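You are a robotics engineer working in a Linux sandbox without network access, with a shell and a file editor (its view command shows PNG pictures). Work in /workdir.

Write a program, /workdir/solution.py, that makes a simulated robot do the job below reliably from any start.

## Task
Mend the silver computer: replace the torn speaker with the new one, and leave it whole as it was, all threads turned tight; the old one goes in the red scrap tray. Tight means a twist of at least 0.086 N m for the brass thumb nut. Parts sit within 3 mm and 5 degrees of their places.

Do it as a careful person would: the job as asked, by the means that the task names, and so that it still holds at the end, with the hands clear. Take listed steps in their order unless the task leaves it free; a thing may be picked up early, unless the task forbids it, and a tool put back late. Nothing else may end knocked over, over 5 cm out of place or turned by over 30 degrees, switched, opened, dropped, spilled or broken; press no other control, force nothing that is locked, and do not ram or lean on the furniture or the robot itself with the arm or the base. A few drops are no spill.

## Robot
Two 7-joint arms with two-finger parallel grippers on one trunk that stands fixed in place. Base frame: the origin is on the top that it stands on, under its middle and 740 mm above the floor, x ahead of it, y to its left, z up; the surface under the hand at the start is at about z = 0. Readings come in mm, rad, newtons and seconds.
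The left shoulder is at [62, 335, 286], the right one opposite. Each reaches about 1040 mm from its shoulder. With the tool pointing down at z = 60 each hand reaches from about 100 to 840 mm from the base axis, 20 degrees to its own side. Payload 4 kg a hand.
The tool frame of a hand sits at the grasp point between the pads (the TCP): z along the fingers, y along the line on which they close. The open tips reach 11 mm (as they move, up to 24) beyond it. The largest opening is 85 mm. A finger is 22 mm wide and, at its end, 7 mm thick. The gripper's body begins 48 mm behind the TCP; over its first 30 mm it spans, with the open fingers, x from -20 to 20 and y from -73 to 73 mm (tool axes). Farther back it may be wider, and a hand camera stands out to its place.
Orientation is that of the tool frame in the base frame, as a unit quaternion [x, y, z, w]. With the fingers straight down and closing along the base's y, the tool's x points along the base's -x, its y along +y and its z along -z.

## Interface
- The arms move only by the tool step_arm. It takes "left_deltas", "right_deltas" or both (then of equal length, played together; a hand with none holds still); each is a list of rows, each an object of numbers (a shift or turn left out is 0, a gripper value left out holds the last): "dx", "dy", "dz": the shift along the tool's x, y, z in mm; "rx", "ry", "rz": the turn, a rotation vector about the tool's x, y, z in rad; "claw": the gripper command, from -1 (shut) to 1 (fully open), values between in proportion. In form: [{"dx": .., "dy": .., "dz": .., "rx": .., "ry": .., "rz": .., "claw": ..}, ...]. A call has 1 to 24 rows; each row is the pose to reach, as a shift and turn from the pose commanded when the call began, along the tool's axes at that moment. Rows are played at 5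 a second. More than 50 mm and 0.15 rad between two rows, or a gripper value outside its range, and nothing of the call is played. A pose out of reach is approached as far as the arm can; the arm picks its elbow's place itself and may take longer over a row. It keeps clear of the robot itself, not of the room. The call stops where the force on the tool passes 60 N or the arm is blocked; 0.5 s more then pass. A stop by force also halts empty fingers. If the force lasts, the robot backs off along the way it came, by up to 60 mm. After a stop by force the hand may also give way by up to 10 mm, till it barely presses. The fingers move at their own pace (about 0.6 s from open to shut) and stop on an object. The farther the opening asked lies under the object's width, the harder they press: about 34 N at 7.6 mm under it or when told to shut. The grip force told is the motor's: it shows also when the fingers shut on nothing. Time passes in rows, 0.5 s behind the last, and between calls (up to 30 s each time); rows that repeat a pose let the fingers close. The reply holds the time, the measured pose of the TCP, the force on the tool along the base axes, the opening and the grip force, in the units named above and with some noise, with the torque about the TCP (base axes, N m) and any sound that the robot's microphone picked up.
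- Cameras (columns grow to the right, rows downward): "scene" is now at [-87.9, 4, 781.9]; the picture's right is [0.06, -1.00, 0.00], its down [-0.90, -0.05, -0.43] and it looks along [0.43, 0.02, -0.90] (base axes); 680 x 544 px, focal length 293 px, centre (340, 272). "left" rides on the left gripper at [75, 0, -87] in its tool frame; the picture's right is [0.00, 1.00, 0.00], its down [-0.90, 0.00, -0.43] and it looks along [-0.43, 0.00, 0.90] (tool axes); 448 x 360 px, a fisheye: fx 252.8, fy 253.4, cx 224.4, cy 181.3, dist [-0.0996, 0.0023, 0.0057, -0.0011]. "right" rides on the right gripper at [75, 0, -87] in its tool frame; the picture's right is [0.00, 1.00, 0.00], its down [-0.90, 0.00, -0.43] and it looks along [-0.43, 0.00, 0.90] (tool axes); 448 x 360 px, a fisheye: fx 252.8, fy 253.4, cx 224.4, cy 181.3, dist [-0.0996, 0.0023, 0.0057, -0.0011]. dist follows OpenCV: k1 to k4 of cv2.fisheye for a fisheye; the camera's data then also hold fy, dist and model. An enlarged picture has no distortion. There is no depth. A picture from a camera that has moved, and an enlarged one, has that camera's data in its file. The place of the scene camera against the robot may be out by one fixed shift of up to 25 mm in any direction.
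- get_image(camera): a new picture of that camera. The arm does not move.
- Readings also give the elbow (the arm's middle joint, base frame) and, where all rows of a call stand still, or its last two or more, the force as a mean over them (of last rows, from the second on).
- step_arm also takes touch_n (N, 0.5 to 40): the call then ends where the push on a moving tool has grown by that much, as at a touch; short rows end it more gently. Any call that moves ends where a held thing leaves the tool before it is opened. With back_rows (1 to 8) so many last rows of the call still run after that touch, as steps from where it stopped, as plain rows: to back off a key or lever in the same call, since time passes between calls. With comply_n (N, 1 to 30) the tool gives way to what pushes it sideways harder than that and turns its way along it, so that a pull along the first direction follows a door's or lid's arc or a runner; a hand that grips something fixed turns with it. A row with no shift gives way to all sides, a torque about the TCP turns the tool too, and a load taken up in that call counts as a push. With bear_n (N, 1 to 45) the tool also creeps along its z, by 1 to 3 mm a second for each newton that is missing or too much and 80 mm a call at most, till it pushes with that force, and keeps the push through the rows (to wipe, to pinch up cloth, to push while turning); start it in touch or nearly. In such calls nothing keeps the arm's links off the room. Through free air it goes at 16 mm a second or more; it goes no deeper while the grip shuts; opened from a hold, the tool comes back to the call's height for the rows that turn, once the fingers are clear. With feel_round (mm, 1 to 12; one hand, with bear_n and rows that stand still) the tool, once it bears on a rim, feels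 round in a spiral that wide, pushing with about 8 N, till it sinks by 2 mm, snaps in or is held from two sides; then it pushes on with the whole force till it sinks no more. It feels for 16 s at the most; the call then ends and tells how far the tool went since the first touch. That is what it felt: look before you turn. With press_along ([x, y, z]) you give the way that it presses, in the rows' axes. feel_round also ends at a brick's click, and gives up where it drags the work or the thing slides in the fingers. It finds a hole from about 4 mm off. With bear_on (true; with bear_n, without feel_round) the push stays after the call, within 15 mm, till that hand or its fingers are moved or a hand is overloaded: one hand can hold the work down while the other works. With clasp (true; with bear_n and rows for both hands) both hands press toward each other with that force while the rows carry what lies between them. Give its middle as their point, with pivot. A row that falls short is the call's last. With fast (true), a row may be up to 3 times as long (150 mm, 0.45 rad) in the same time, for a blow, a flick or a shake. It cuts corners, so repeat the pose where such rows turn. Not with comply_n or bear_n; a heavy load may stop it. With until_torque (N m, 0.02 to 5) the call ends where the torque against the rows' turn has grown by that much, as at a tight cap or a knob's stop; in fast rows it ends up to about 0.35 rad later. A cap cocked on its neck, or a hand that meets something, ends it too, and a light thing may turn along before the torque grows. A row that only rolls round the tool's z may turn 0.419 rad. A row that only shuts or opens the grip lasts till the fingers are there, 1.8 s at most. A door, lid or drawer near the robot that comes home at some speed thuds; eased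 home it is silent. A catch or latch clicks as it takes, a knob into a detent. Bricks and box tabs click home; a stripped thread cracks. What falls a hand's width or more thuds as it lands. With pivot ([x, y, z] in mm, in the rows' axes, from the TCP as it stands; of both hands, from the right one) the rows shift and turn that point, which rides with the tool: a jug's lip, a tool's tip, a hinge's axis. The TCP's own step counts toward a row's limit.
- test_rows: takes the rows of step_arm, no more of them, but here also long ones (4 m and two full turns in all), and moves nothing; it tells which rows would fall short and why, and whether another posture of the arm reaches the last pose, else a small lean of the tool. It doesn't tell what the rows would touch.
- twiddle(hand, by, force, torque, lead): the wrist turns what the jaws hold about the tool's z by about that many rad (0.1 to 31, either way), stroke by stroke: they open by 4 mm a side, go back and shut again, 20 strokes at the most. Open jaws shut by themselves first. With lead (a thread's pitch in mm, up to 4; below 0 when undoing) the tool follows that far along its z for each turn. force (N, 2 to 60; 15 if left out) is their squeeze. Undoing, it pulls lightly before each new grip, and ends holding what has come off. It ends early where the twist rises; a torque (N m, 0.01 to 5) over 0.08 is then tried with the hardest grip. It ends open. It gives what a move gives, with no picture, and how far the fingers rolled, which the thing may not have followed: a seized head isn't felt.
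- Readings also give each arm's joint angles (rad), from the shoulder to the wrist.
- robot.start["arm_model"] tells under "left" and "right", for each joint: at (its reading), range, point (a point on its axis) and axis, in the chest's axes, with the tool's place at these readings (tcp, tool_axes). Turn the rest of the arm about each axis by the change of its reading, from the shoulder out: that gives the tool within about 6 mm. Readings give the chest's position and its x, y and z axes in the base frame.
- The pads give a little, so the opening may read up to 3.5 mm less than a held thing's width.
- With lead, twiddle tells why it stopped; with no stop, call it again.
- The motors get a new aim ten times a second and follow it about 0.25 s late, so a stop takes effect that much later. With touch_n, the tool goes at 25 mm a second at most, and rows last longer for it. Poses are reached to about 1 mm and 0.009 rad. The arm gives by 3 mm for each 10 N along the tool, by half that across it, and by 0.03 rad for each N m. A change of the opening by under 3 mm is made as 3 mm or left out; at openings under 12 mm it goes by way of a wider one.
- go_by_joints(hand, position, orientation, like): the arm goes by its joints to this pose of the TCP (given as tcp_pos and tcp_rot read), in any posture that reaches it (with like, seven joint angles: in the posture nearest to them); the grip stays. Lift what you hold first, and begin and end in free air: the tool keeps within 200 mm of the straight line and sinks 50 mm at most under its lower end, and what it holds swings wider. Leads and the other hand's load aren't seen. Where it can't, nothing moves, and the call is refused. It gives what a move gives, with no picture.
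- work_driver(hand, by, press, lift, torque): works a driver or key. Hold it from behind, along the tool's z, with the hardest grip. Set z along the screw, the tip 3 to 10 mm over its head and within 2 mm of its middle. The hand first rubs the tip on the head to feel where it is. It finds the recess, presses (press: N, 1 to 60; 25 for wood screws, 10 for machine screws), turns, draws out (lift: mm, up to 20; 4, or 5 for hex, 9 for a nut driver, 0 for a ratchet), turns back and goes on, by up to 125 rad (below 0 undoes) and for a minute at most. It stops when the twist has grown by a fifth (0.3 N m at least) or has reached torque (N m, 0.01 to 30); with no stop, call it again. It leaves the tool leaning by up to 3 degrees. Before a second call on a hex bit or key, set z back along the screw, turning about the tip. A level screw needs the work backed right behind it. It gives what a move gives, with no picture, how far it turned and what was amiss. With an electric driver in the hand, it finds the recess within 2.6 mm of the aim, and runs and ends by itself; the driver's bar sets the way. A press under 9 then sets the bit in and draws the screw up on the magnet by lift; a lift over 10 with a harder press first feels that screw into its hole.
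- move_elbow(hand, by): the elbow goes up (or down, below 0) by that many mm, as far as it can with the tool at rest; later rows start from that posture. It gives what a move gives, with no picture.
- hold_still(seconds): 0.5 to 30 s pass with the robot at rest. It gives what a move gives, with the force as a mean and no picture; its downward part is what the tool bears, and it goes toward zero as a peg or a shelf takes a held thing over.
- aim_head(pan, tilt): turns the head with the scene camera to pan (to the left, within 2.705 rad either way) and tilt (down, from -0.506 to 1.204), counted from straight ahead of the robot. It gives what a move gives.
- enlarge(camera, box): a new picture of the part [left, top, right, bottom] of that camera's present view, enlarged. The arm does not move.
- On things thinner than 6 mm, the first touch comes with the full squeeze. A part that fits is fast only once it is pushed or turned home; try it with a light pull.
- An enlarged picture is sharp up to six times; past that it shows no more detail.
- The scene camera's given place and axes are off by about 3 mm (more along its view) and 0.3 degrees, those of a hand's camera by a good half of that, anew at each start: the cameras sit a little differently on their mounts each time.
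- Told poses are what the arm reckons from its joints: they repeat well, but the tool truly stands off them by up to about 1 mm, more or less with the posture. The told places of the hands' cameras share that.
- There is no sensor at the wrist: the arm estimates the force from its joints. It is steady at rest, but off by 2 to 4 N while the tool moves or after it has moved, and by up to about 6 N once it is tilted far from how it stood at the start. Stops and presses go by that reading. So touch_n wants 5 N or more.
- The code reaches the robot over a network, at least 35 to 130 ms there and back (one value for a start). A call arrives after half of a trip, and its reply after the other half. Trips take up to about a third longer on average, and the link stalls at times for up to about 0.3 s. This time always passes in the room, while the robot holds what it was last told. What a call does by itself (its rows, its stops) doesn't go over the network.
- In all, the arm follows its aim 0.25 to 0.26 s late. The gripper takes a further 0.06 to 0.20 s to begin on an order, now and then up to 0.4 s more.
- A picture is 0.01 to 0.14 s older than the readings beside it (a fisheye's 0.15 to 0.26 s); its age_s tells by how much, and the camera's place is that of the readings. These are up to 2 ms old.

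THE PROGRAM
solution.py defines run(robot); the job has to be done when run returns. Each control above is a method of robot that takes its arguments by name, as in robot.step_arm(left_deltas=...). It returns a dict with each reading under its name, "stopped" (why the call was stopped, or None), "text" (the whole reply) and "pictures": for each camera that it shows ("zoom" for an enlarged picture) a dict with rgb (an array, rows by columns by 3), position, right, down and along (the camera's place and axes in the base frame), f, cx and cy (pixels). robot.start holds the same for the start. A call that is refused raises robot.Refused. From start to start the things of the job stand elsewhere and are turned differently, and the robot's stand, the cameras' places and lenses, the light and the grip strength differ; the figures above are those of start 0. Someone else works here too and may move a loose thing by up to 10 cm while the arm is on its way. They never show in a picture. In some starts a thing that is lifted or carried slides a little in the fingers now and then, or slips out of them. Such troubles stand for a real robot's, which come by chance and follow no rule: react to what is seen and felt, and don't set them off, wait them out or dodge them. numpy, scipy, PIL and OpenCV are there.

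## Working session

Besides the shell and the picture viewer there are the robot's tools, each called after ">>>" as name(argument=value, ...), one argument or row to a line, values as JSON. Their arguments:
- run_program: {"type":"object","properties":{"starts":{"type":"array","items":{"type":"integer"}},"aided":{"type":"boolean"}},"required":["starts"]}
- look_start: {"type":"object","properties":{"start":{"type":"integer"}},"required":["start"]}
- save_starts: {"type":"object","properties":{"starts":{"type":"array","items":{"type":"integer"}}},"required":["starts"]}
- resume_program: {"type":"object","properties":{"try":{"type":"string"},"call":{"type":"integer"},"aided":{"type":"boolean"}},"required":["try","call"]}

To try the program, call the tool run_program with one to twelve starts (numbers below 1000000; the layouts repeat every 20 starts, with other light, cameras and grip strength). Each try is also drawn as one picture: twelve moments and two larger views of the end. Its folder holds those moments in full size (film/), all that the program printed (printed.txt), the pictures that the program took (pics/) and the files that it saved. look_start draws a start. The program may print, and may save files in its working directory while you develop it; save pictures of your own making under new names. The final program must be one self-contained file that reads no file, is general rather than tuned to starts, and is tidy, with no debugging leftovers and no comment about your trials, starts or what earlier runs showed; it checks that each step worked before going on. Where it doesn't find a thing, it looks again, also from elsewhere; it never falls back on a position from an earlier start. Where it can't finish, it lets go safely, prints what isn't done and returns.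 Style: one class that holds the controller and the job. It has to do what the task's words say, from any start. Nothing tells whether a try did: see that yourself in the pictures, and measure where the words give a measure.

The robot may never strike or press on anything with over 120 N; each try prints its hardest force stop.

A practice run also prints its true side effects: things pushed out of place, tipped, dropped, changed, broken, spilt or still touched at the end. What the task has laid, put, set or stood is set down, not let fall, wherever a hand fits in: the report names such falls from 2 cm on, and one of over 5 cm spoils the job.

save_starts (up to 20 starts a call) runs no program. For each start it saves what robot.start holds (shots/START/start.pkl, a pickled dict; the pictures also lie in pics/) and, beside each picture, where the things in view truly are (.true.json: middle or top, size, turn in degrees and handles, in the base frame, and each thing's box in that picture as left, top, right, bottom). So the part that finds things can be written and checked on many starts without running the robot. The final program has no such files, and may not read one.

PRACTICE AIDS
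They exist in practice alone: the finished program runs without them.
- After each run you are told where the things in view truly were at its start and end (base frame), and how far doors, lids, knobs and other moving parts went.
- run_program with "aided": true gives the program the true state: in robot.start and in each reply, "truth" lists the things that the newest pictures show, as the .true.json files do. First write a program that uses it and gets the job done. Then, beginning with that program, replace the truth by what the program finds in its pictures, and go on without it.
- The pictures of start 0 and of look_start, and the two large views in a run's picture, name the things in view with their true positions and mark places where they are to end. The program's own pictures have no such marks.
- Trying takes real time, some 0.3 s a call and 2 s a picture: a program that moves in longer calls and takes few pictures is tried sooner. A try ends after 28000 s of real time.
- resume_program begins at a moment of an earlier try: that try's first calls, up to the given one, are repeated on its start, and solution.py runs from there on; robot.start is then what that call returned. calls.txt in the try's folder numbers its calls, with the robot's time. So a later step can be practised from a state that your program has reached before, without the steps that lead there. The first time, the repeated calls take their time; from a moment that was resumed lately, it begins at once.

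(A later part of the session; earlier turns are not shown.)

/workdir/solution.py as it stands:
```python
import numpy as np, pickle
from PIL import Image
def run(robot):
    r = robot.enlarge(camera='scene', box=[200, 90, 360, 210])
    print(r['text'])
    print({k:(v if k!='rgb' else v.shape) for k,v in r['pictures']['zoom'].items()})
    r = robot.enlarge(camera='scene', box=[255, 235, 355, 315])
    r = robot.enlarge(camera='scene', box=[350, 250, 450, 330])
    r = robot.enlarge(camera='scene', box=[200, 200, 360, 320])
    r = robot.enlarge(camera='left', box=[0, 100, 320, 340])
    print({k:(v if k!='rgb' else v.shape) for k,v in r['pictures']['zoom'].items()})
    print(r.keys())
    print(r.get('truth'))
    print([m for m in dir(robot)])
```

View /workdir/runs/002_start0/pics/001_zoom.png

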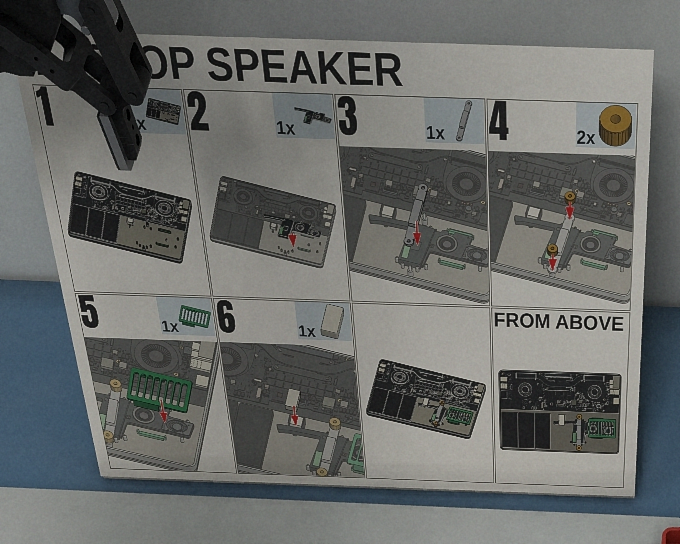

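View /workdir/runs/002_start0/pics/002_zoom.png

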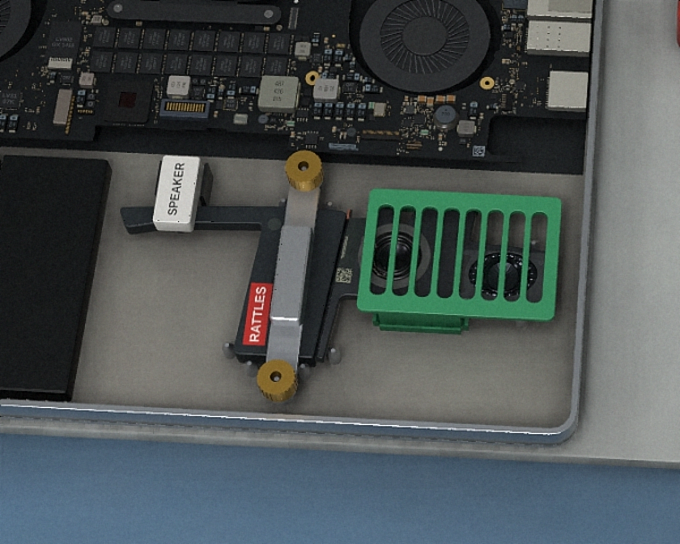

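View /workdir/runs/002_start0/pics/003_zoom.png

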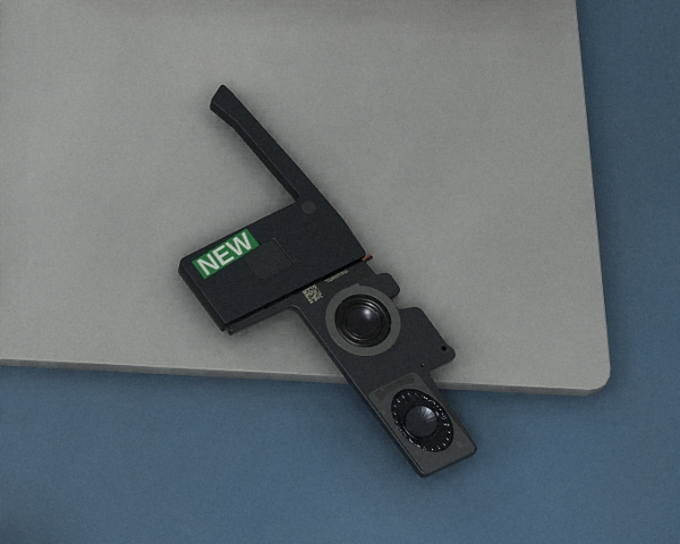

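View /workdir/runs/002_start0/film.png

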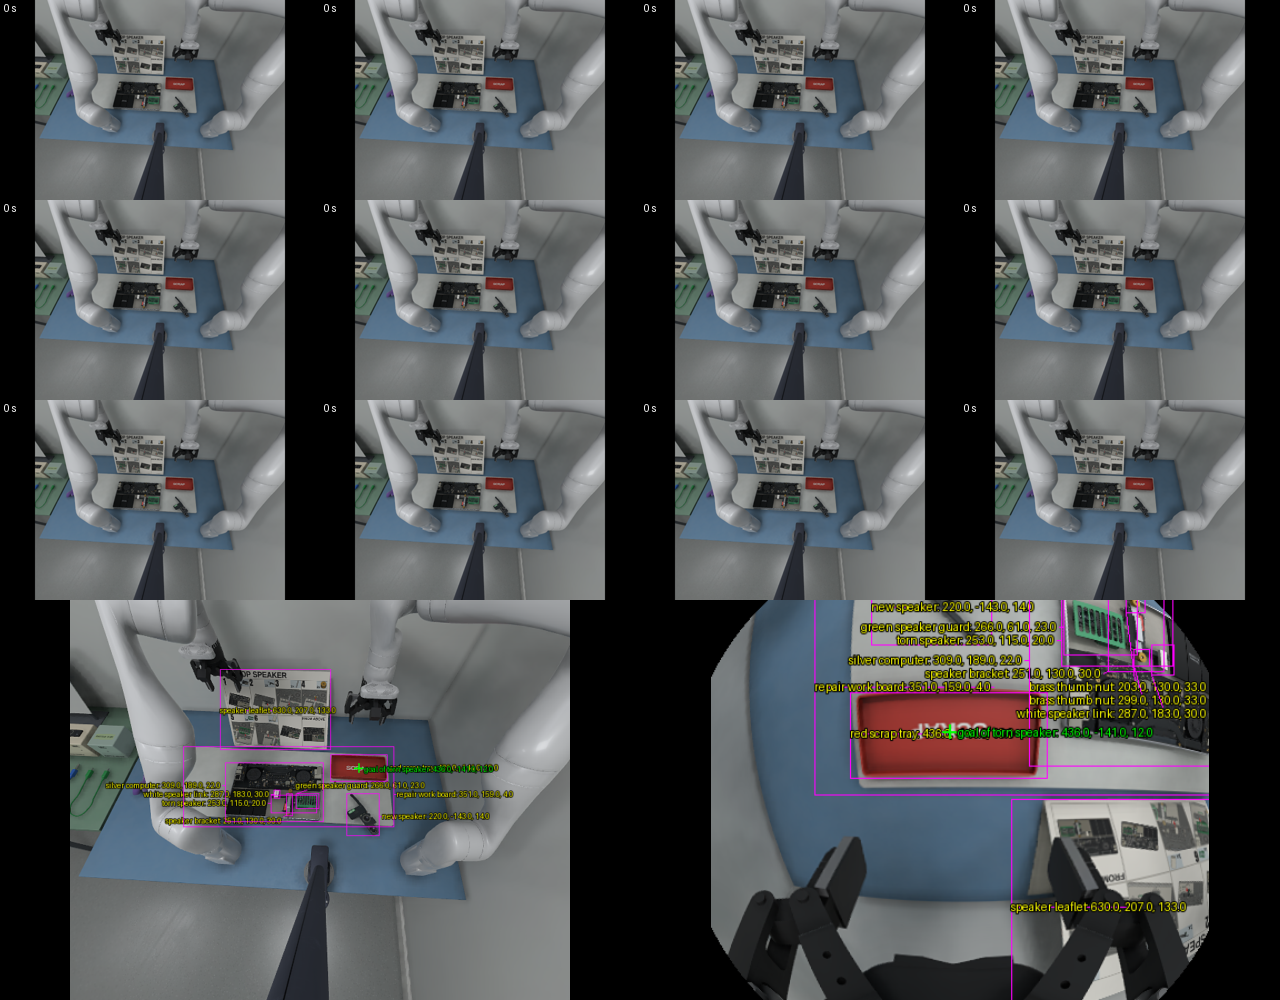

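```bash
mkdir -p /workdir/dev; cd /workdir; cat > dev/lib.py <<'EOF'
import numpy as np, pickle, cv2
from PIL import Image
from scipy.spatial.transform import Rotation as Rot

def down(yaw=0.0):
    return Rot.from_euler('z', yaw, degrees=True).as_matrix() @ np.diag([-1., 1., -1.])

class Dev:
    def __init__(s, robot):
        s.robot = robot; s.r = dict(robot.start); s.n = 0; s.truth = robot.start.get('truth')
        s.pics = {}
    def call(s, name, **kw):
        r = getattr(s.robot, name)(**kw)
        for k, v in r.items():
            if k != 'pictures': s.r[k] = v
        s.last = r
        return r
    def pose(s, h):
        return np.array(s.r[h + '_tcp_pos'], float), Rot.from_quat(s.r[h + '_tcp_rot']).as_matrix()
    def rows(s, h, p, R, step=40., turn=0.14, claw=None, n=None):
        p0, R0 = s.pose(h)
        d = R0.T @ (np.asarray(p, float) - p0); w = Rot.from_matrix(R0.T @ R).as_rotvec()
        n = n or max(1, int(np.ceil(max(np.linalg.norm(d) / step, np.linalg.norm(w) / turn))))
        out = []
        for i in range(1, n + 1):
            a = i / n
            row = dict(zip(('dx', 'dy', 'dz', 'rx', 'ry', 'rz'), map(float, np.r_[d * a, w * a])))
            if claw is not None: row['claw'] = claw
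            out.append(row)
        return out
    def move(s, h, p, R=None, step=40., opening=None, hold=0, **kw):
        if R is None: R = s.pose(h)[1]
        claw = None if opening is None else float(np.clip(opening / 42.5 - 1, -1, 1))
        while True:
            rows = s.rows(h, p, R, step, claw=claw)
            rows += [rows[-1]] * hold
            r = s.call('step_arm', **{h + '_deltas': rows[:24]}, **kw)
            if len(rows) <= 24 or r['stopped']: break
        return r
    def grip(s, h, opening):
        return s.call('step_arm', **{h + '_deltas': [dict(claw=float(np.clip(opening / 42.5 - 1, -1, 1)))]})
    def show(s, h, tag=''):
        r = s.r; p, R = s.pose(h)
        print(f"[{tag}] t={r['time_s']} {h} p={p} yaw={np.degrees(np.arctan2(-R[1,0],-R[0,0])):.1f} z={np.round(R[:,2],3)} F={r[h+'_contact_force']} M={r[h+'_moment']} open={r[h+'_opening']} grip={r[h+'_grip_force']} stop={s.last.get('stopped')}")
    def save(s, pic, name):
        Image.fromarray(pic['rgb']).save(name + '.png'); pickle.dump(dict(pic, readings={k:v for k,v in s.r.items()}), open(name + '.pkl', 'wb'))
    def zoom(s, cam, box, name):
        pic = s.call('enlarge', camera=cam, box=[int(b) for b in box])['pictures']['zoom']; s.save(pic, name); return pic
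    def image(s, cam, name):
        pic = s.call('get_image', camera=cam)['pictures'][cam]; s.save(pic, name); return pic
    def things(s, *names):
        for t in s.r.get('truth') or []:
            if 'centre' in t and (not names or any(n in t['name'] for n in names)): print('    T', t['name'], t['centre'], t.get('yaw'), t.get('tilt'), t.get('foot_top_z'))

def project(pic, P):
    P = np.atleast_2d(np.asarray(P, float)) - pic['position']
    x, y, z = P @ pic['right'], P @ pic['down'], P @ pic['along']
    if pic.get('model') == 'fisheye':
        r = np.hypot(x, y); t = np.arctan2(r, z); k = pic['dist']
        td = t * (1 + k[0] * t**2 + k[1] * t**4 + k[2] * t**6 + k[3] * t**8)
        return np.c_[pic['cx'] + pic['f'] * td * x / np.maximum(r, 1e-9), pic['cy'] + pic['fy'] * td * y / np.maximum(r, 1e-9)]
    return np.c_[pic['cx'] + pic['f'] * x / z, pic['cy'] + pic['f'] * y / z]
EOF
cat > dev/e1.py <<'EOF'
def run(robot):
    d = Dev(robot)
    h='left'
    r = d.move(h, [400, 250, 300], down(0)); print(r['text']); print(r.keys()); print(r['pictures'].keys())
    r = d.move(h, [280, 120, 130], down(0)); d.show(h)
    d.image(h, 'a0')
    d.zoom('scene', [215,105,290,165], 'l1'); d.zoom('scene', [280,105,355,165], 'l2'); d.zoom('scene', [215,145,290,205], 'l3'); d.zoom('scene', [280,145,355,205], 'l4')
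    for i,(yaw,p) in enumerate([(0,[250,120,80]),(90,[255,100,80]),(-90,[255,150,80]),(-150,[270,130,80])]):
        print(robot.test_rows(left_deltas=d.rows(h,p,down(yaw),n=1))['text'])
        r = d.move(h, p, down(yaw)); d.show(h); print(d.r['left_joint angles'], d.r['left_elbow'])
        pic = d.image(h, f'b{i}')
        for nm,P,sz in [('link',[287,183,28],45),('guard',[266,61,23],80),('nut',[203,130,30],45),('brk',[251,130,30],70)]:
            u,v = project(pic,P)[0]
            box=[max(0,u-sz),max(0,v-sz),min(448,u+sz),min(360,v+sz)]
            if box[2]-box[0]>30 and box[3]-box[1]>30:
                z=d.zoom(h,box,f'b{i}_{nm}'); print(nm,box,d.last['text'],z['f'],z['cx'],z['cy'],z['along'],z['rgb'].shape)
EOF
cat dev/lib.py dev/e1.py > solution.py
```

```text
(no output)
```

>>> run_program(
  starts=[0],
  aided=true,
)

```text
start 0: the program ran to its end; ended at 17 s after 35 calls; force stops 0; side effects: none; picture: runs/003_start0/film.png
truly, at the start (base frame, mm): new speaker middle [220.0, -143.0, 14.0], turned -144.0 degrees; speaker bracket middle [251.0, 130.0, 30.0], turned -90.0 degrees; brass thumb nut middle [203.0, 130.0, 33.0], turned -90.0 degrees; brass thumb nut middle [299.0, 130.0, 33.0], turned -90.0 degrees; green speaker guard middle [266.0, 61.0, 23.0], turned -90.0 degrees; white speaker link middle [287.0, 183.0, 30.0], turned -90.0 degrees; torn speaker middle [253.0, 115.0, 20.0], turned -90.0 degrees; red scrap tray top [436.0, -141.0, 12.0], turned -90.0 degrees; speaker leaflet middle [630.0, 207.0, 133.0], turned -89.0 degrees; red scrap tray middle [436.0, -141.0, 18.0], turned -90.0 degrees; silver computer middle [309.0, 189.0, 22.0], turned -90.0 degrees; repair work board middle [351.0, 159.0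, 4.0], turned -90.0 degrees
truly, at the end (base frame, mm): new speaker middle [220.0, -143.0, 14.0], turned -144.0 degrees; speaker bracket middle [251.0, 130.0, 30.0], turned -90.0 degrees; brass thumb nut middle [203.0, 130.0, 33.0], turned -90.0 degrees; brass thumb nut middle [299.0, 130.0, 33.0], turned -90.0 degrees; green speaker guard middle [266.0, 61.0, 23.0], turned -90.0 degrees; white speaker link middle [287.0, 183.0, 30.0], turned -90.0 degrees; torn speaker middle [253.0, 115.0, 20.0], turned -90.0 degrees; red scrap tray top [436.0, -141.0, 12.0], turned -90.0 degrees; silver computer middle [309.0, 189.0, 22.0], turned -90.0 degrees; repair work board middle [351.0, 159.0, 4.0], turned -90.0 degrees; red scrap tray middle [436.0, -141.0, 18.0], turned -90.0 degrees; speaker leaflet middle [630.0, 207.0, 133.0], turned -89.0 degrees
float64(317.80496575396467), np.float64(281.55780599390533)] 2.83 times; it has an f, cx and cy of its own 715.1 146.3 122.9 [ 0.3188  0.2795 -0.9057] (448, 448, 3)
every row is in reach
[] t=13.8 left p=[254.3 149.4  79.4] yaw=-90.2 z=[-0.007 -0.004 -1.   ] F=[-0.1, -0.5, -1.6] M=[0.04, -0.17, -0.09] open=85.2 grip=0.2 stop=None
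[1.688, 1.155, 1.787, 2.426, -1.136, 1.401, -0.824] [28.0, -56.0, 450.0]
link [np.float64(237.1147681274635), np.float64(96.74587304829879), np.float64(327.1147681274635), np.float64(186.7458730482988)] 4.27 times; it has an f, cx and cy of its own 1080.0 -53.8 421.3 [-0.0061 -0.4333 -0.9013] (448, 448, 3)
guard [np.float64(159.37558150629312), np.float64(201.0426828898777), np.float64(319.3755815062931), 360] 1.87 times; it has an f, cx and cy of its own 473.9 179.3 -37.1 [-0.0055 -0.433  -0.9015] (448, 448, 3)
nut [np.float64(105.53248575316945), np.float64(173.65452541710007), np.float64(195.53248575316945), np.float64(263.6545254171001)] 4.04 times; it has an f, cx and cy of its own 1020.4 567.0 49.0 [-0.0053 -0.4328 -0.9015] (448, 448, 3)
brk [np.float64(150.8161540112882), np.float64(150.3672043805204), np.float64(290.8161540112882), np.float64(290.36720438052043)] 2.82 times; it has an f, cx and cy of its own 712.6 239.1 95.5 [-0.0049 -0.4327 -0.9015] (448, 448, 3)
every row is in reach
[] t=16.8 left p=[270.6 130.9  80.3] yaw=-150.0 z=[ 0.005  0.003 -1.   ] F=[-0.6, 0.8, -0.3] M=[-0.19, 0.01, 0.01] open=85.2 grip=0.1 stop=None
[1.71, 1.035, 1.642, 2.356, -1.131, 1.241, 0.07] [20.9, -33.0, 495.1]
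link [np.float64(115.30264752353293), np.float64(85.89002157860347), np.float64(205.30264752353293), np.float64(175.89002157860347)] 4.08 times; it has an f, cx and cy of its own 1032.3 527.0 467.9 [-0.3696 -0.2119 -0.9047] (448, 448, 3)
guard [np.float64(221.18877013316478), np.float64(154.33614819488906), np.float64(381.1887701331648), np.float64(314.33614819488906)] 1.91 times; it has an f, cx and cy of its own 482.0 7.2 69.4 [-0.3692 -0.2125 -0.9047] (448, 448, 3)
nut [np.float64(135.70280890383017), np.float64(216.85349147779613), np.float64(225.70280890383017), np.float64(306.8534914777961)] 3.90 times; it has an f, cx and cy of its own 986.1 432.5 -136.6 [-0.369  -0.2127 -0.9048] (448, 448, 3)
brk [np.float64(140.01484291128187), np.float64(147.4081255217374), np.float64(280.0148429112819), np.float64(287.40812552173736)] 2.82 times; it has an f, cx and cy of its own 713.3 273.5 103.8 [-0.3689 -0.2127 -0.9048] (448, 448, 3)
```

```bash
cd /workdir; ls runs/003_start0 runs/003_start0/pics; head -40 runs/003_start0/printed.txt | cut -c1-250; cat > dev/mont.py <<'EOF'
import sys
from PIL import Image, ImageDraw
out=sys.argv[1]; cols=int(sys.argv[2]); fs=sys.argv[3:]
ims=[Image.open(f).convert('RGB') for f in fs]
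w=max(i.width for i in ims); h=max(i.height for i in ims)
W=Image.new('RGB',(w*cols,h*((len(ims)+cols-1)//cols)))
for k,i in enumerate(ims):
    W.paste(i,((k%cols)*w,(k//cols)*h)); ImageDraw.Draw(W).text(((k%cols)*w+3,(k//cols)*h+3),'/'.join(fs[k].split('/')[-2:]),fill=(255,255,0))
W.save(out)
EOF
R=runs/003_start0; python3 dev/mont.py pics/m1.png 2 $R/l?.png; python3 dev/mont.py pics/m2.png 4 $R/b?_*.png;  python3 dev/mont.py pics/m3.png 3 $R/a0.png $R/b?.png
```

```text
runs/003_start0:
a0.pkl
a0.png
b0.pkl
b0.png
b0_brk.pkl
b0_brk.png
b0_guard.pkl
b0_guard.png
b0_link.pkl
b0_link.png
b0_nut.pkl
b0_nut.png
b1.pkl
b1.png
b1_brk.pkl
b1_brk.png
b1_guard.pkl
b1_guard.png
b1_link.pkl
b1_link.png
b1_nut.pkl
b1_nut.png
b2.pkl
b2.png
b2_brk.pkl
b2_brk.png
b2_guard.pkl
b2_guard.png
b2_link.pkl
b2_link.png
b2_nut.pkl
b2_nut.png
b3.pkl
b3.png
b3_brk.pkl
b3_brk.png
b3_guard.pkl
b3_guard.png
b3_link.pkl
b3_link.png
b3_nut.pkl
b3_nut.png
calls.txt
film
film.png
l1.pkl
l1.png
l2.pkl
l2.png
l3.pkl
l3.png
l4.pkl
l4.png
pics
printed.txt
solution.py

runs/003_start0/pics:
000_left.json
000_left.png
000_right.json
000_right.png
000_scene.json
000_scene.png
003_left.json
003_left.png
004_zoom.json
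004_zoom.png
005_zoom.json
005_zoom.png
006_zoom.json
006_zoom.png
007_zoom.json
007_zoom.png
011_left.json
011_left.png
012_zoom.json
012_zoom.png
013_zoom.json
013_zoom.png
014_zoom.json
014_zoom.png
015_zoom.json
015_zoom.png
018_left.json
018_left.png
019_zoom.json
019_zoom.png
020_zoom.json
020_zoom.png
021_zoom.json
021_zoom.png
022_zoom.json
022_zoom.png
026_left.json
026_left.png
027_zoom.json
027_zoom.png
028_zoom.json
028_zoom.png
029_zoom.json
029_zoom.png
030_zoom.json
030_zoom.png
033_left.json
033_left.png
034_zoom.json
034_zoom.png
035_zoom.json
035_zoom.png
036_zoom.json
036_zoom.png
037_zoom.json
037_zoom.png
time_s: 1.7
left_tcp_pos: [399.9, 250.1, 300.0]
left_tcp_rot: [-0.001, 1.0, 0.001, 0.002]
left_contact_force: [0.9, 0.3, -0.3]
left_moment: [0.1, 0.24, -0.13]
left_opening: 85.2
left_grip_force: 0.0
left_joint angles: [1.311, 0.23, 1.328, 1.789, -0.232, 1.299, -3.07]
left_elbow: [96.0, 234.0, 694.2]
right_tcp_pos: [442.2, -126.4, 273.9]
right_tcp_rot: [-0.001, 1.0, 0.0, 0.0]
right_contact_force: [0.4, 0.2, -0.1]
right_moment: [-0.05, 0.06, 0.02]
right_opening: 85.2
right_grip_force: 0.0
right_joint angles: [0.045, 0.4, -0.639, 1.553, 0.246, 1.269, 2.424]
right_elbow: [220.0, -329.1, 675.0]
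left joints allow a turn about the tool's z of: [6.283, -0.873]
chest position: [-0.0, -0.1, 285.7]
chest axes: [[1.0, 0.0, 0.0], [0.0, 1.0, 0.0], [0.0, 0.0, 1.0]]
head pan, tilt: [0.056, 1.124]
dict_keys(['stopped', 'text', 'time_s', 'left_tcp_pos', 'left_tcp_rot', 'left_contact_force', 'left_moment', 'left_opening', 'left_grip_force', 'left_joint angles', 'left_elbow', 'right_tcp_pos', 'right_tcp_rot', 'right_contact_force', 'right_moment'
dict_keys([])
[] t=3.6 left p=[279.3 119.5 130.1] yaw=-0.0 z=[ 0.     0.004 -1.   ] F=[0.3, 1.6, 0.6] M=[-0.21, 0.04, -0.04] open=85.2 grip=0.0 stop=None
every row is in reach
[] t=5.9 left p=[249.3 120.5  80.2] yaw=-0.0 z=[-0.004 -0.004 -1.   ] F=[1.0, -0.1, 0.5] M=[0.03, 0.18, -0.01] open=85.2 grip=0.0 stop=None
[1.765, 0.827, 1.461, 2.377, -1.065, 0.998, -2.723] [10.0, 20.0, 566.2]
link [np.float64(264.51370027162733), np.float64(194.15589752223363), np.float64(354.51370027162733), np.float64(284.15589752223366)] 3.68 times; it has an f, cx and cy of its own 929.5 -147.6 -35.1 [ 0.4271 -0.0054 -0.9042] (448, 448, 3)
guard [np.float64(62.2098248235593), np.float64(131.71873161277344), np.float64(222.2098248235593), np.float64(291.71873161277347)] 1.98 times; it has an f, cx and cy of its own 500.2 452.6 134.3 [ 0.4269 -0.0055 -0.9043] (448, 448, 3)
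nut [np.float64(198.0415246258758), np.float64(78.24097349009776), np.float64(288.0415246258758), np.float64(168.24097349009776)] 4.40 times; it has an f, cx and cy of its own 1113.4 130.8 506.2 [ 0.4268 -0.0058 -0.9043] (448, 448, 3)
brk [np.float64(170.99254852750033), np.float64(129.2329941702723), np.float64(310.99254852750033), np.float64(269.23299417027226)] 2.90 times; it has an f, cx and cy of its own 733.0 170.2 163.2 [ 0.4268 -0.006  -0.9044] (448, 448, 3)
left hand would fall short: row 1 (row 1: joint 6, 7 at its end (1 is at the shoulder); short by 12.0 mm and 0.838 rad; another posture of the arm reaches the last pose)
[] t=9.0 left p=[252.9 111.7  80.8] yaw=41.9 z=[ 0.    -0.006 -1.   ] F=[-1.0, 0.2, -1.2] M=[-0.08, -0.24, 0.01] open=85.2 grip=0.0 stop=None
[1.614, 1.641, 2.185, 2.351, -1.166, 2.049, -3.061] [56.9, -89.9, 252.0]
link [np.float64(217.09316378222445), np.float64(229.34883106161158), np.float64(307.09316378222445), np.float64(319.3488310616116)] 3.71 times; it has an f, cx and cy of its own 938.3 51.1 -179.7 [ 0.319   0.2801 -0.9055] (448, 448, 3)
guard [np.float64(71.50069686782433), np.float64(77.08177863907662), np.float64(231.50069686782433), np.float64(237.08177863907662)] 2.10 times; it has an f, cx and cy of its own 530.3 432.8 298.5 [ 0.3187  0.2799 -0.9057] (448, 448, 3)
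nut [np.float64(257.28664056894), np.float64(115.30830136988291), np.float64(347.28664056894), np.float64(205.3083013698829)] 4.09 times; it has an f, cx and cy of its own 1035.0 -135.1 326.6 [ 0.3188  0.2797 -0.9057] (448, 448, 3)
brk [np.float64(177.80496575396467), np.float64(141.55780599390533), np.float64(317.80496575396467), np.float64(281.55780599390533)] 2.83 times; it has an f, cx and cy of its own 715.1 146.3 122.9 [ 0.3188  0.2795 -0.9057] (448, 448, 3)
every row is in reach
[] t=13.8 left p=[254.3 149.4  79.4] yaw=-90.2 z=[-0.007 -0.004 -1.   ] F=[-0.1, -0.5, -1.6] M=[0.04, -0.17, -0.09] open=85.2 grip=0.2 stop=None
```

View /workdir/pics/m1.png

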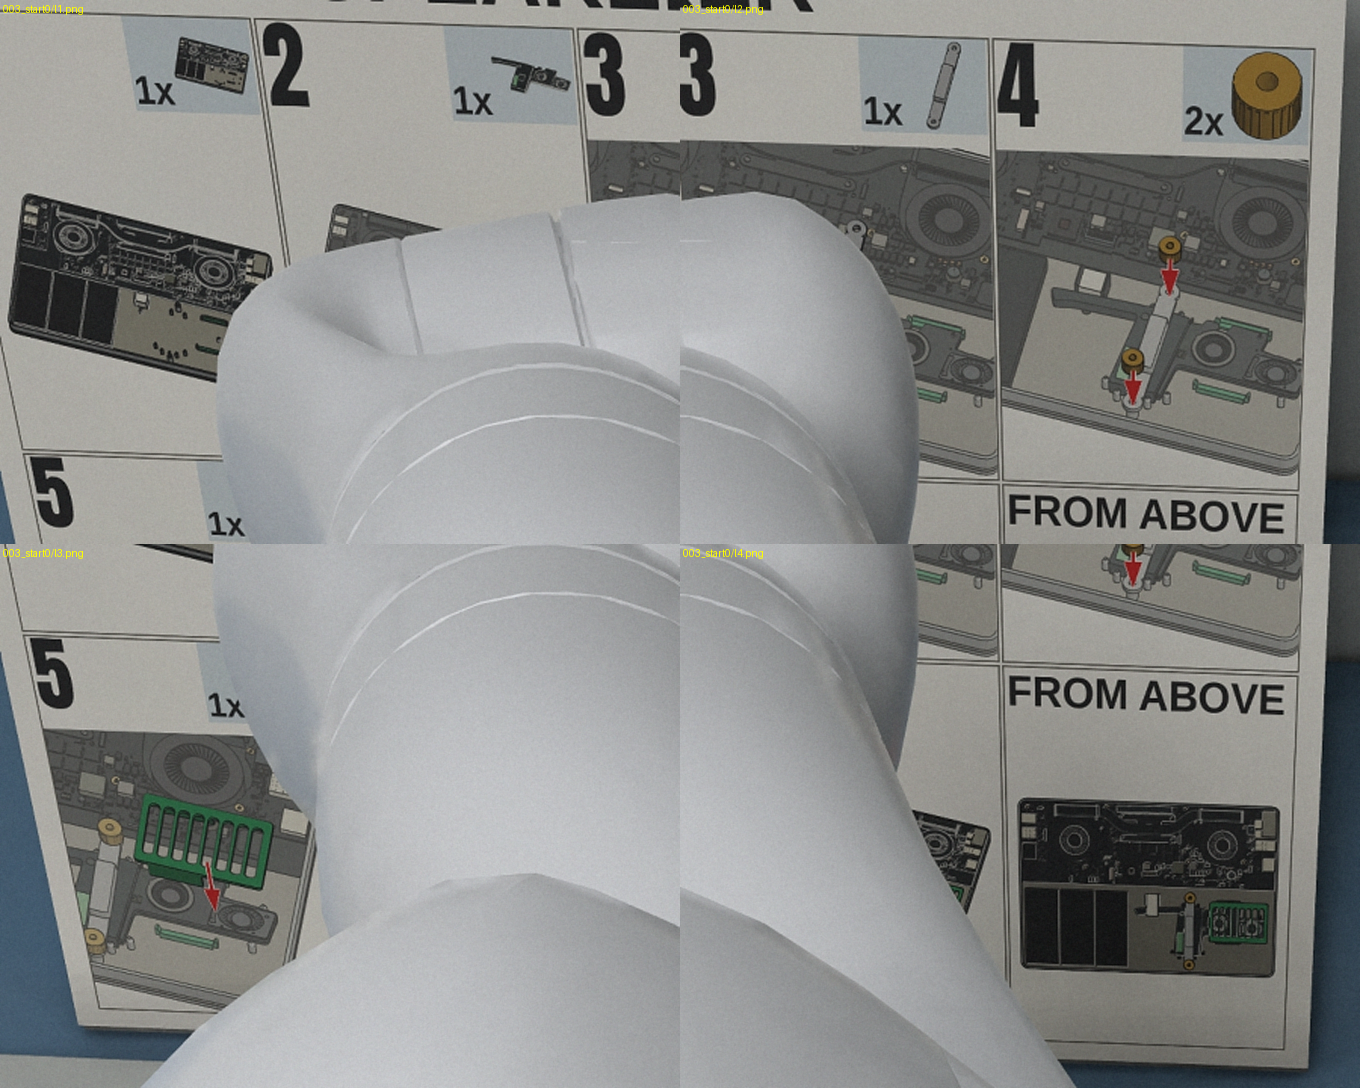

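View /workdir/pics/m2.png

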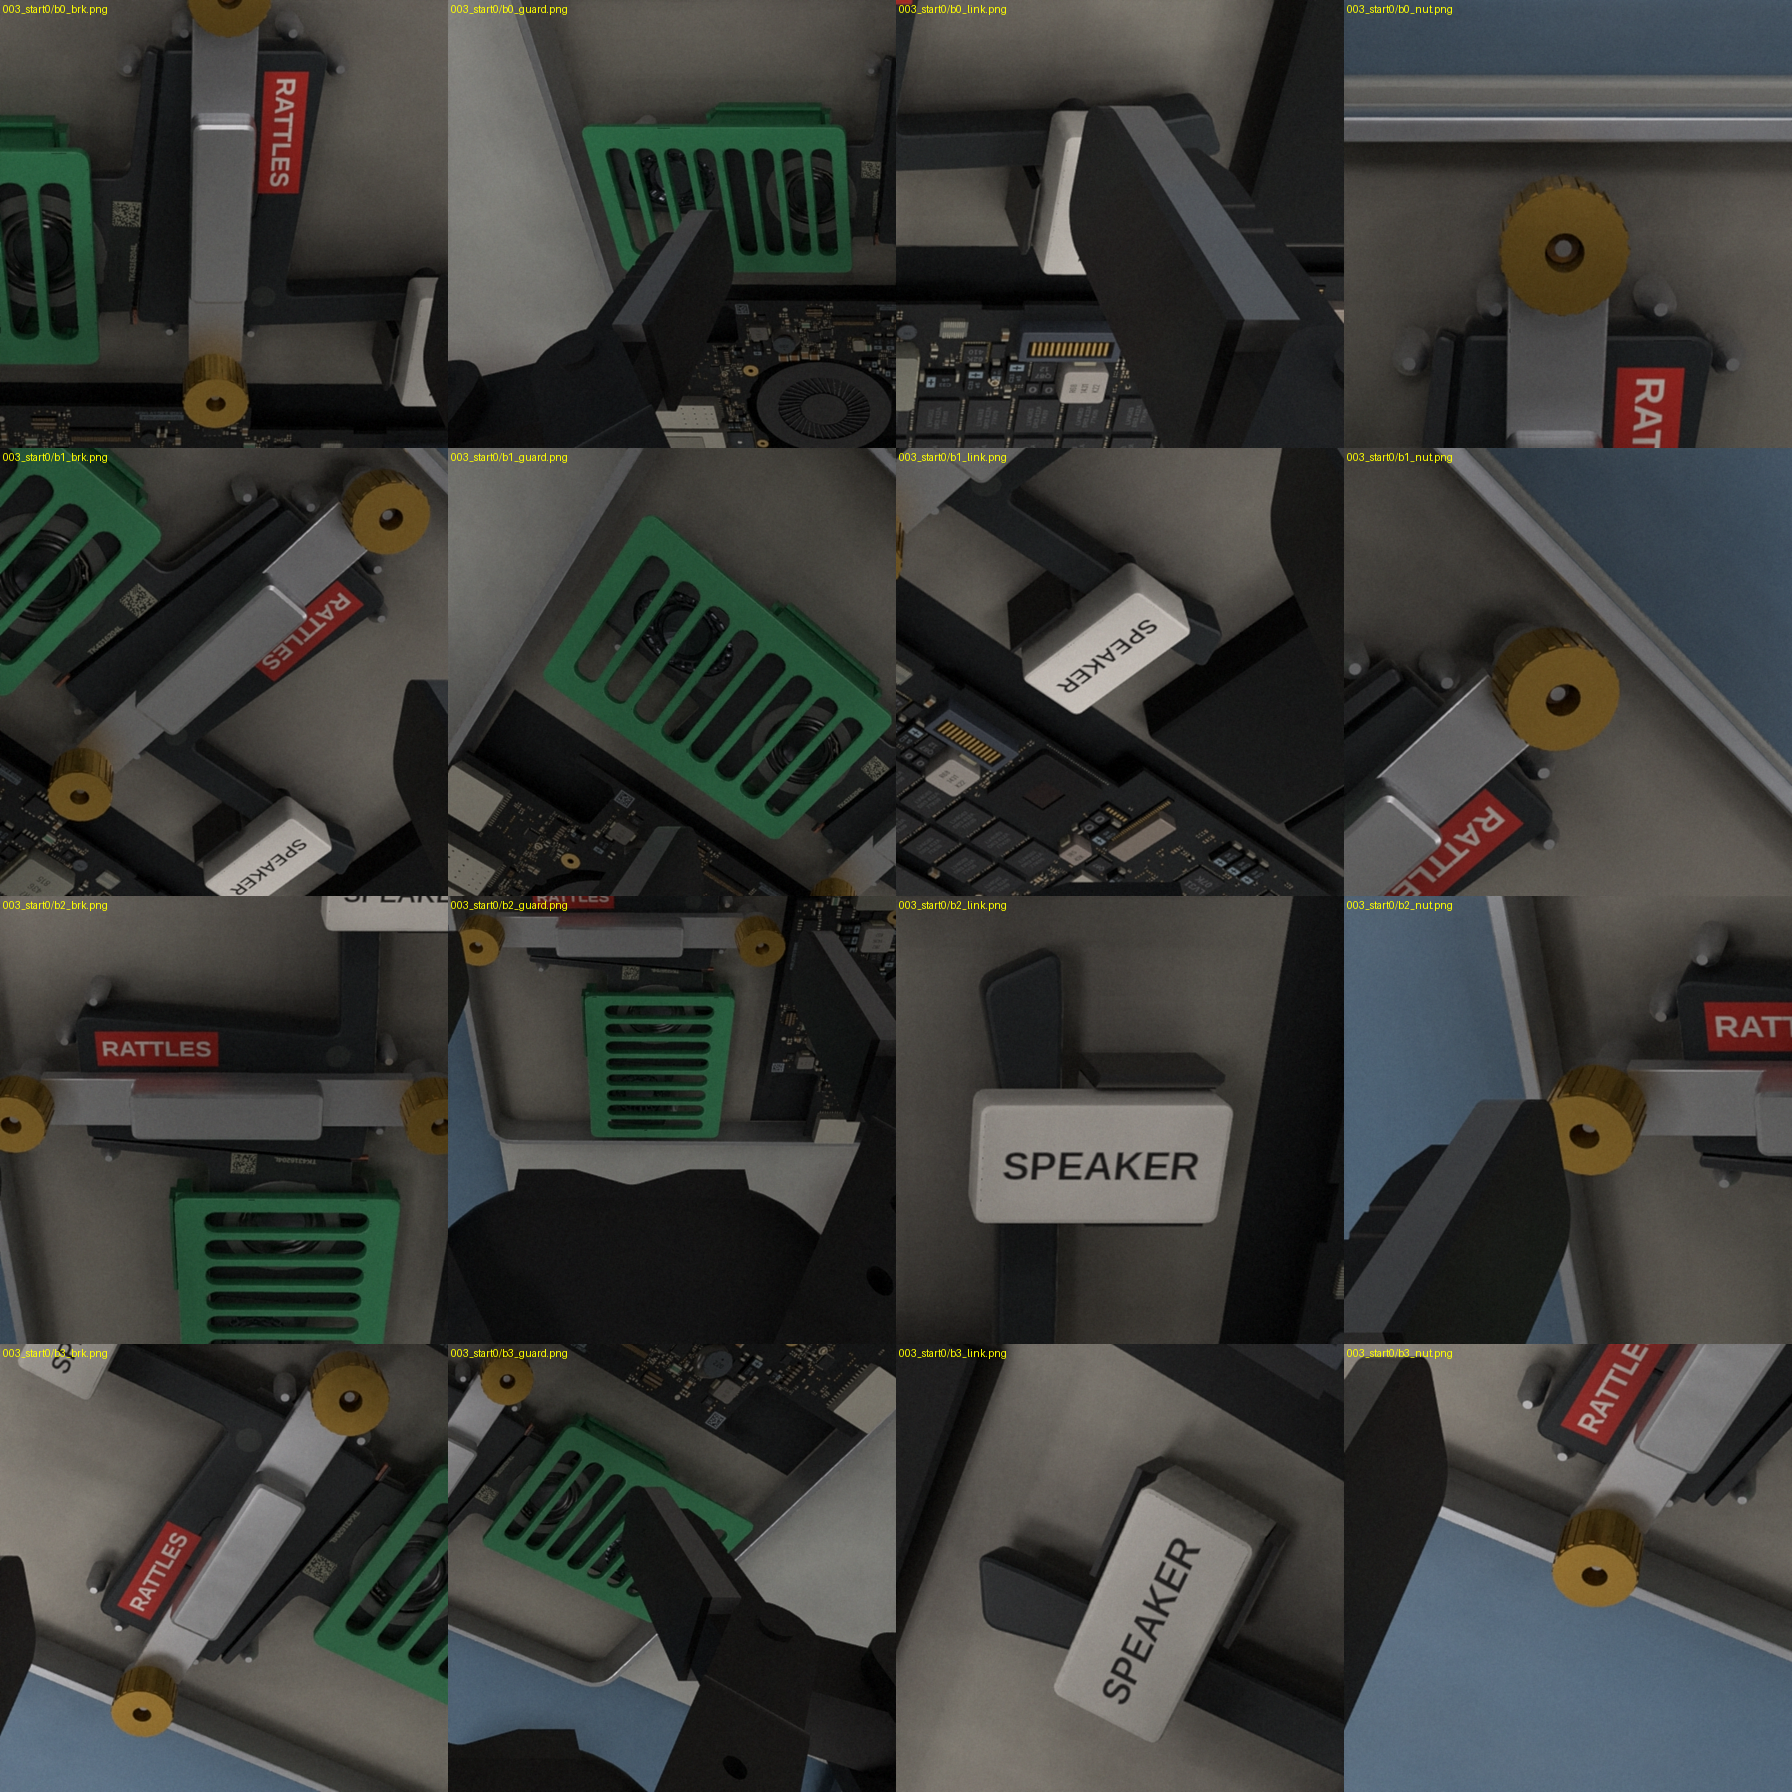

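View /workdir/pics/m3.png

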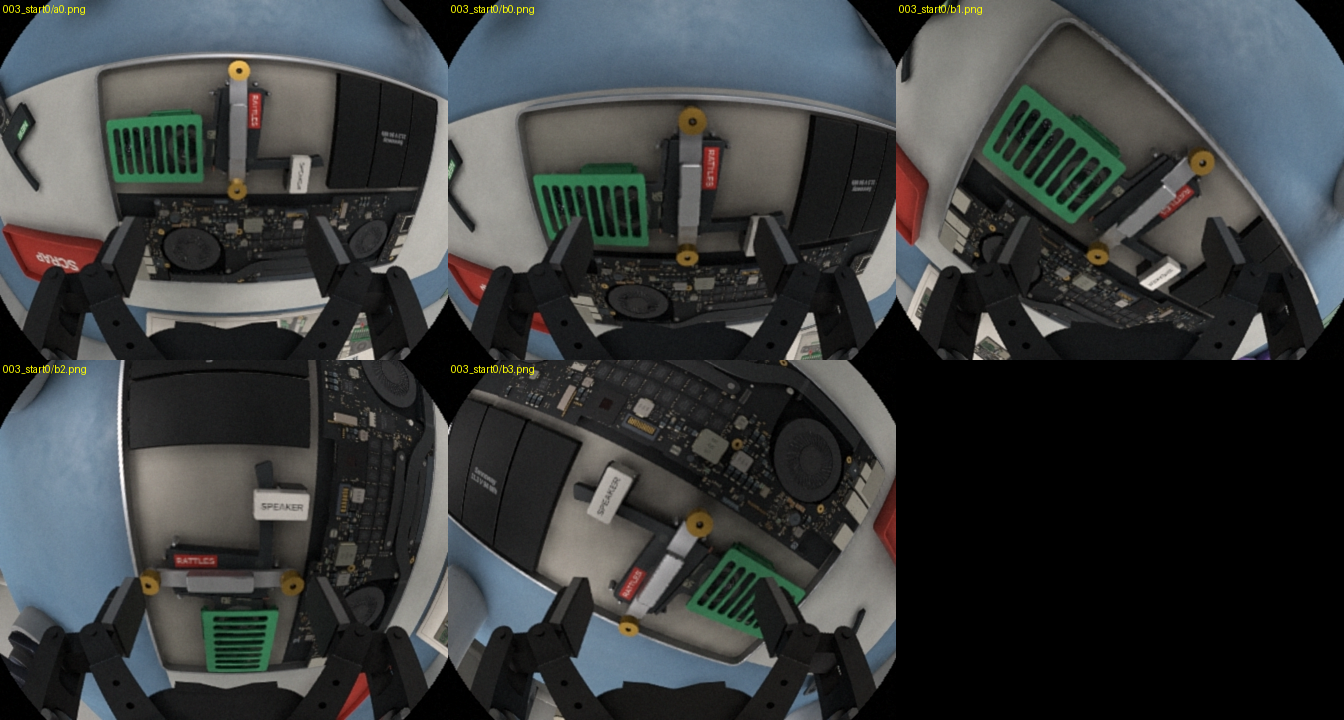

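```bash
cd /workdir; cat > dev/e2.py <<'EOF'
import time
def run(robot):
    d = Dev(robot)
    t0=time.time()
    d.move('left', [400, 520, 330], down(0)); d.show('left')
    h='right'
    d.move(h, [380, -100, 200], down(90)); d.show(h); print(d.r['right_joint angles'], d.r['right_elbow'])
    # touch the board with several openings
    for o in (85, 60, 40, 20, 0):
        d.move(h, [330, -80, 45], down(90), opening=o, hold=4); d.show(h, 'pre')
        d.move(h, [330, -80, 10], down(90), step=1.5, touch_n=5); d.show(h, f'touch {o}'); print(d.last['stopped'])
        d.call('hold_still', seconds=0.5); d.show(h)
        d.move(h, [330, -80, 45], down(90)); 
    d.move(h, [330, -80, 120], down(90), opening=85);
    for i,(yaw,p) in enumerate([(90,[255,150,100]),(135,[255,130,100]),(180,[250,120,100]),(270,[255,100,100])]):
        r = d.move(h, p, down(yaw), hold=2); d.show(h); print(d.r['right_joint angles'], d.r['right_elbow'], d.r['right joints allow a turn about the tool\'s z of'])
        pic = d.image(h, f'b{i}')
        z=d.zoom(h,[104,60,344,300],f'b{i}_z');print(d.last['text'])
    d.image('scene','s')
    print(time.time()-t0)
EOF
cat dev/lib.py dev/e2.py > solution.py
```

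```text
(no output)
```

>>> run_program(
  starts=[0],
  aided=true,
)

```text
start 0: the program ran to its end; ended at 45 s after 36 calls; force stops 0; side effects: none; picture: runs/004_start0/film.png
truly, at the start (base frame, mm): new speaker middle [220.0, -143.0, 14.0], turned -144.0 degrees; speaker bracket middle [251.0, 130.0, 30.0], turned -90.0 degrees; brass thumb nut middle [203.0, 130.0, 33.0], turned -90.0 degrees; brass thumb nut middle [299.0, 130.0, 33.0], turned -90.0 degrees; green speaker guard middle [266.0, 61.0, 23.0], turned -90.0 degrees; white speaker link middle [287.0, 183.0, 30.0], turned -90.0 degrees; torn speaker middle [253.0, 115.0, 20.0], turned -90.0 degrees; red scrap tray top [436.0, -141.0, 12.0], turned -90.0 degrees; speaker leaflet middle [630.0, 207.0, 133.0], turned -89.0 degrees; red scrap tray middle [436.0, -141.0, 18.0], turned -90.0 degrees; silver computer middle [309.0, 189.0, 22.0], turned -90.0 degrees; repair work board middle [351.0, 159.0, 4.0], turned -90.0 degrees
truly, at the end (base frame, mm): new speaker middle [220.0, -143.0, 14.0], turned -144.0 degrees; speaker bracket middle [251.0, 130.0, 30.0], turned -90.0 degrees; brass thumb nut middle [203.0, 130.0, 33.0], turned -90.0 degrees; brass thumb nut middle [299.0, 130.0, 33.0], turned -90.0 degrees; green speaker guard middle [266.0, 61.0, 23.0], turned -90.0 degrees; white speaker link middle [287.0, 183.0, 30.0], turned -90.0 degrees; torn speaker middle [253.0, 115.0, 20.0], turned -90.0 degrees; red scrap tray top [436.0, -141.0, 12.0], turned -90.0 degrees; silver computer middle [309.0, 189.0, 22.0], turned -90.0 degrees; repair work board middle [351.0, 159.0, 4.0], turned -90.0 degrees; red scrap tray middle [436.0, -141.0,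 18.0], turned -90.0 degrees; purple cloth middle [375.0, 710.0, 14.0], its own corners [[257.0, 761.0, 12.0], [280.0, 652.0, 1.0], [426.0, 612.0, 1.0], [464.0, 821.0, 1.0]], 34% lying open; speaker leaflet middle [630.0, 207.0, 133.0], turned -89.0 degrees

[touch 20] t=29.4 right p=[330.  -80.   32.4] yaw=90.0 z=[-0.006  0.    -1.   ] F=[-0.4, -0.5, 2.3] M=[-0.11, -0.1, 0.17] open=20.1 grip=0.1 stop=stopped in row 10 (right hand): the force on the tool changed by as much as was asked; the commanded pose now lies on the row's line, as far along as the tool got
stopped in row 10 (right hand): the force on the tool changed by as much as was asked; the commanded pose now lies on the row's line, as far along as the tool got
[] t=30.5 right p=[330.1 -80.   32.4] yaw=90.0 z=[-0.006  0.    -1.   ] F=[-0.4, -0.4, 2.2] M=[-0.12, -0.1, 0.17] open=20.1 grip=0.0 stop=None
[pre] t=32.8 right p=[329.5 -79.9  45.2] yaw=90.0 z=[ 0.001  0.001 -1.   ] F=[0.4, 0.0, 0.0] M=[-0.05, -0.02, -0.04] open=0.0 grip=24.9 stop=None
[touch 0] t=35.5 right p=[329.9 -80.2  32.2] yaw=90.0 z=[ 0.001  0.001 -1.   ] F=[-0.3, 0.4, 1.8] M=[-0.09, 0.05, 0.25] open=0.0 grip=23.7 stop=stopped in row 11 (right hand): the force on the tool changed by as much as was asked; the commanded pose now lies on the row's line, as far along as the tool got
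stopped in row 11 (right hand): the force on the tool changed by as much as was asked; the commanded pose now lies on the row's line, as far along as the tool got
[] t=36.5 right p=[329.9 -80.1  32.2] yaw=90.0 z=[ 0.001  0.001 -1.   ] F=[-0.4, 0.3, 1.8] M=[-0.08, 0.06, 0.25] open=0.0 grip=23.4 stop=None
[] t=40.5 right p=[254.8 149.9  98.3] yaw=89.8 z=[-0.    -0.003 -1.   ] F=[-0.6, -0.2, 0.6] M=[-0.13, -0.22, -0.05] open=85.2 grip=0.1 stop=None
[0.572, 1.178, -1.37, 1.513, 1.159, 1.41, 2.7] [390.2, -130.1, 453.0] [6.283, -0.349]
1.47 times; it has an f, cx and cy of its own
[] t=42.7 right p=[255.3 137.6  99.3] yaw=118.9 z=[-0.004 -0.002 -1.   ] F=[-0.9, -0.8, 0.8] M=[0.05, -0.35, 0.11] open=85.2 grip=0.2 stop=None
[0.597, 1.574, -1.937, 1.555, 1.576, 1.937, 3.067] [416.0, -105.0, 290.0] [6.109, 0.0]
1.47 times; it has an f, cx and cy of its own
[] t=43.8 right p=[255.5 137.7  99.6] yaw=118.9 z=[-0.002 -0.003 -1.   ] F=[-0.9, -0.7, 0.9] M=[0.03, -0.35, 0.12] open=85.2 grip=0.1 stop=None
[0.597, 1.573, -1.937, 1.555, 1.576, 1.937, 3.065] [416.0, -105.0, 290.9] [6.109, 0.0]
1.47 times; it has an f, cx and cy of its own
[] t=44.8 right p=[255.5 137.7  99.6] yaw=118.9 z=[-0.002 -0.003 -1.   ] F=[-0.9, -0.7, 0.8] M=[0.03, -0.36, 0.13] open=85.2 grip=0.0 stop=None
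[0.597, 1.574, -1.937, 1.555, 1.576, 1.937, 3.065] [416.0, -105.0, 290.9] [6.109, 0.0]
1.47 times; it has an f, cx and cy of its own
38.13696002960205
```

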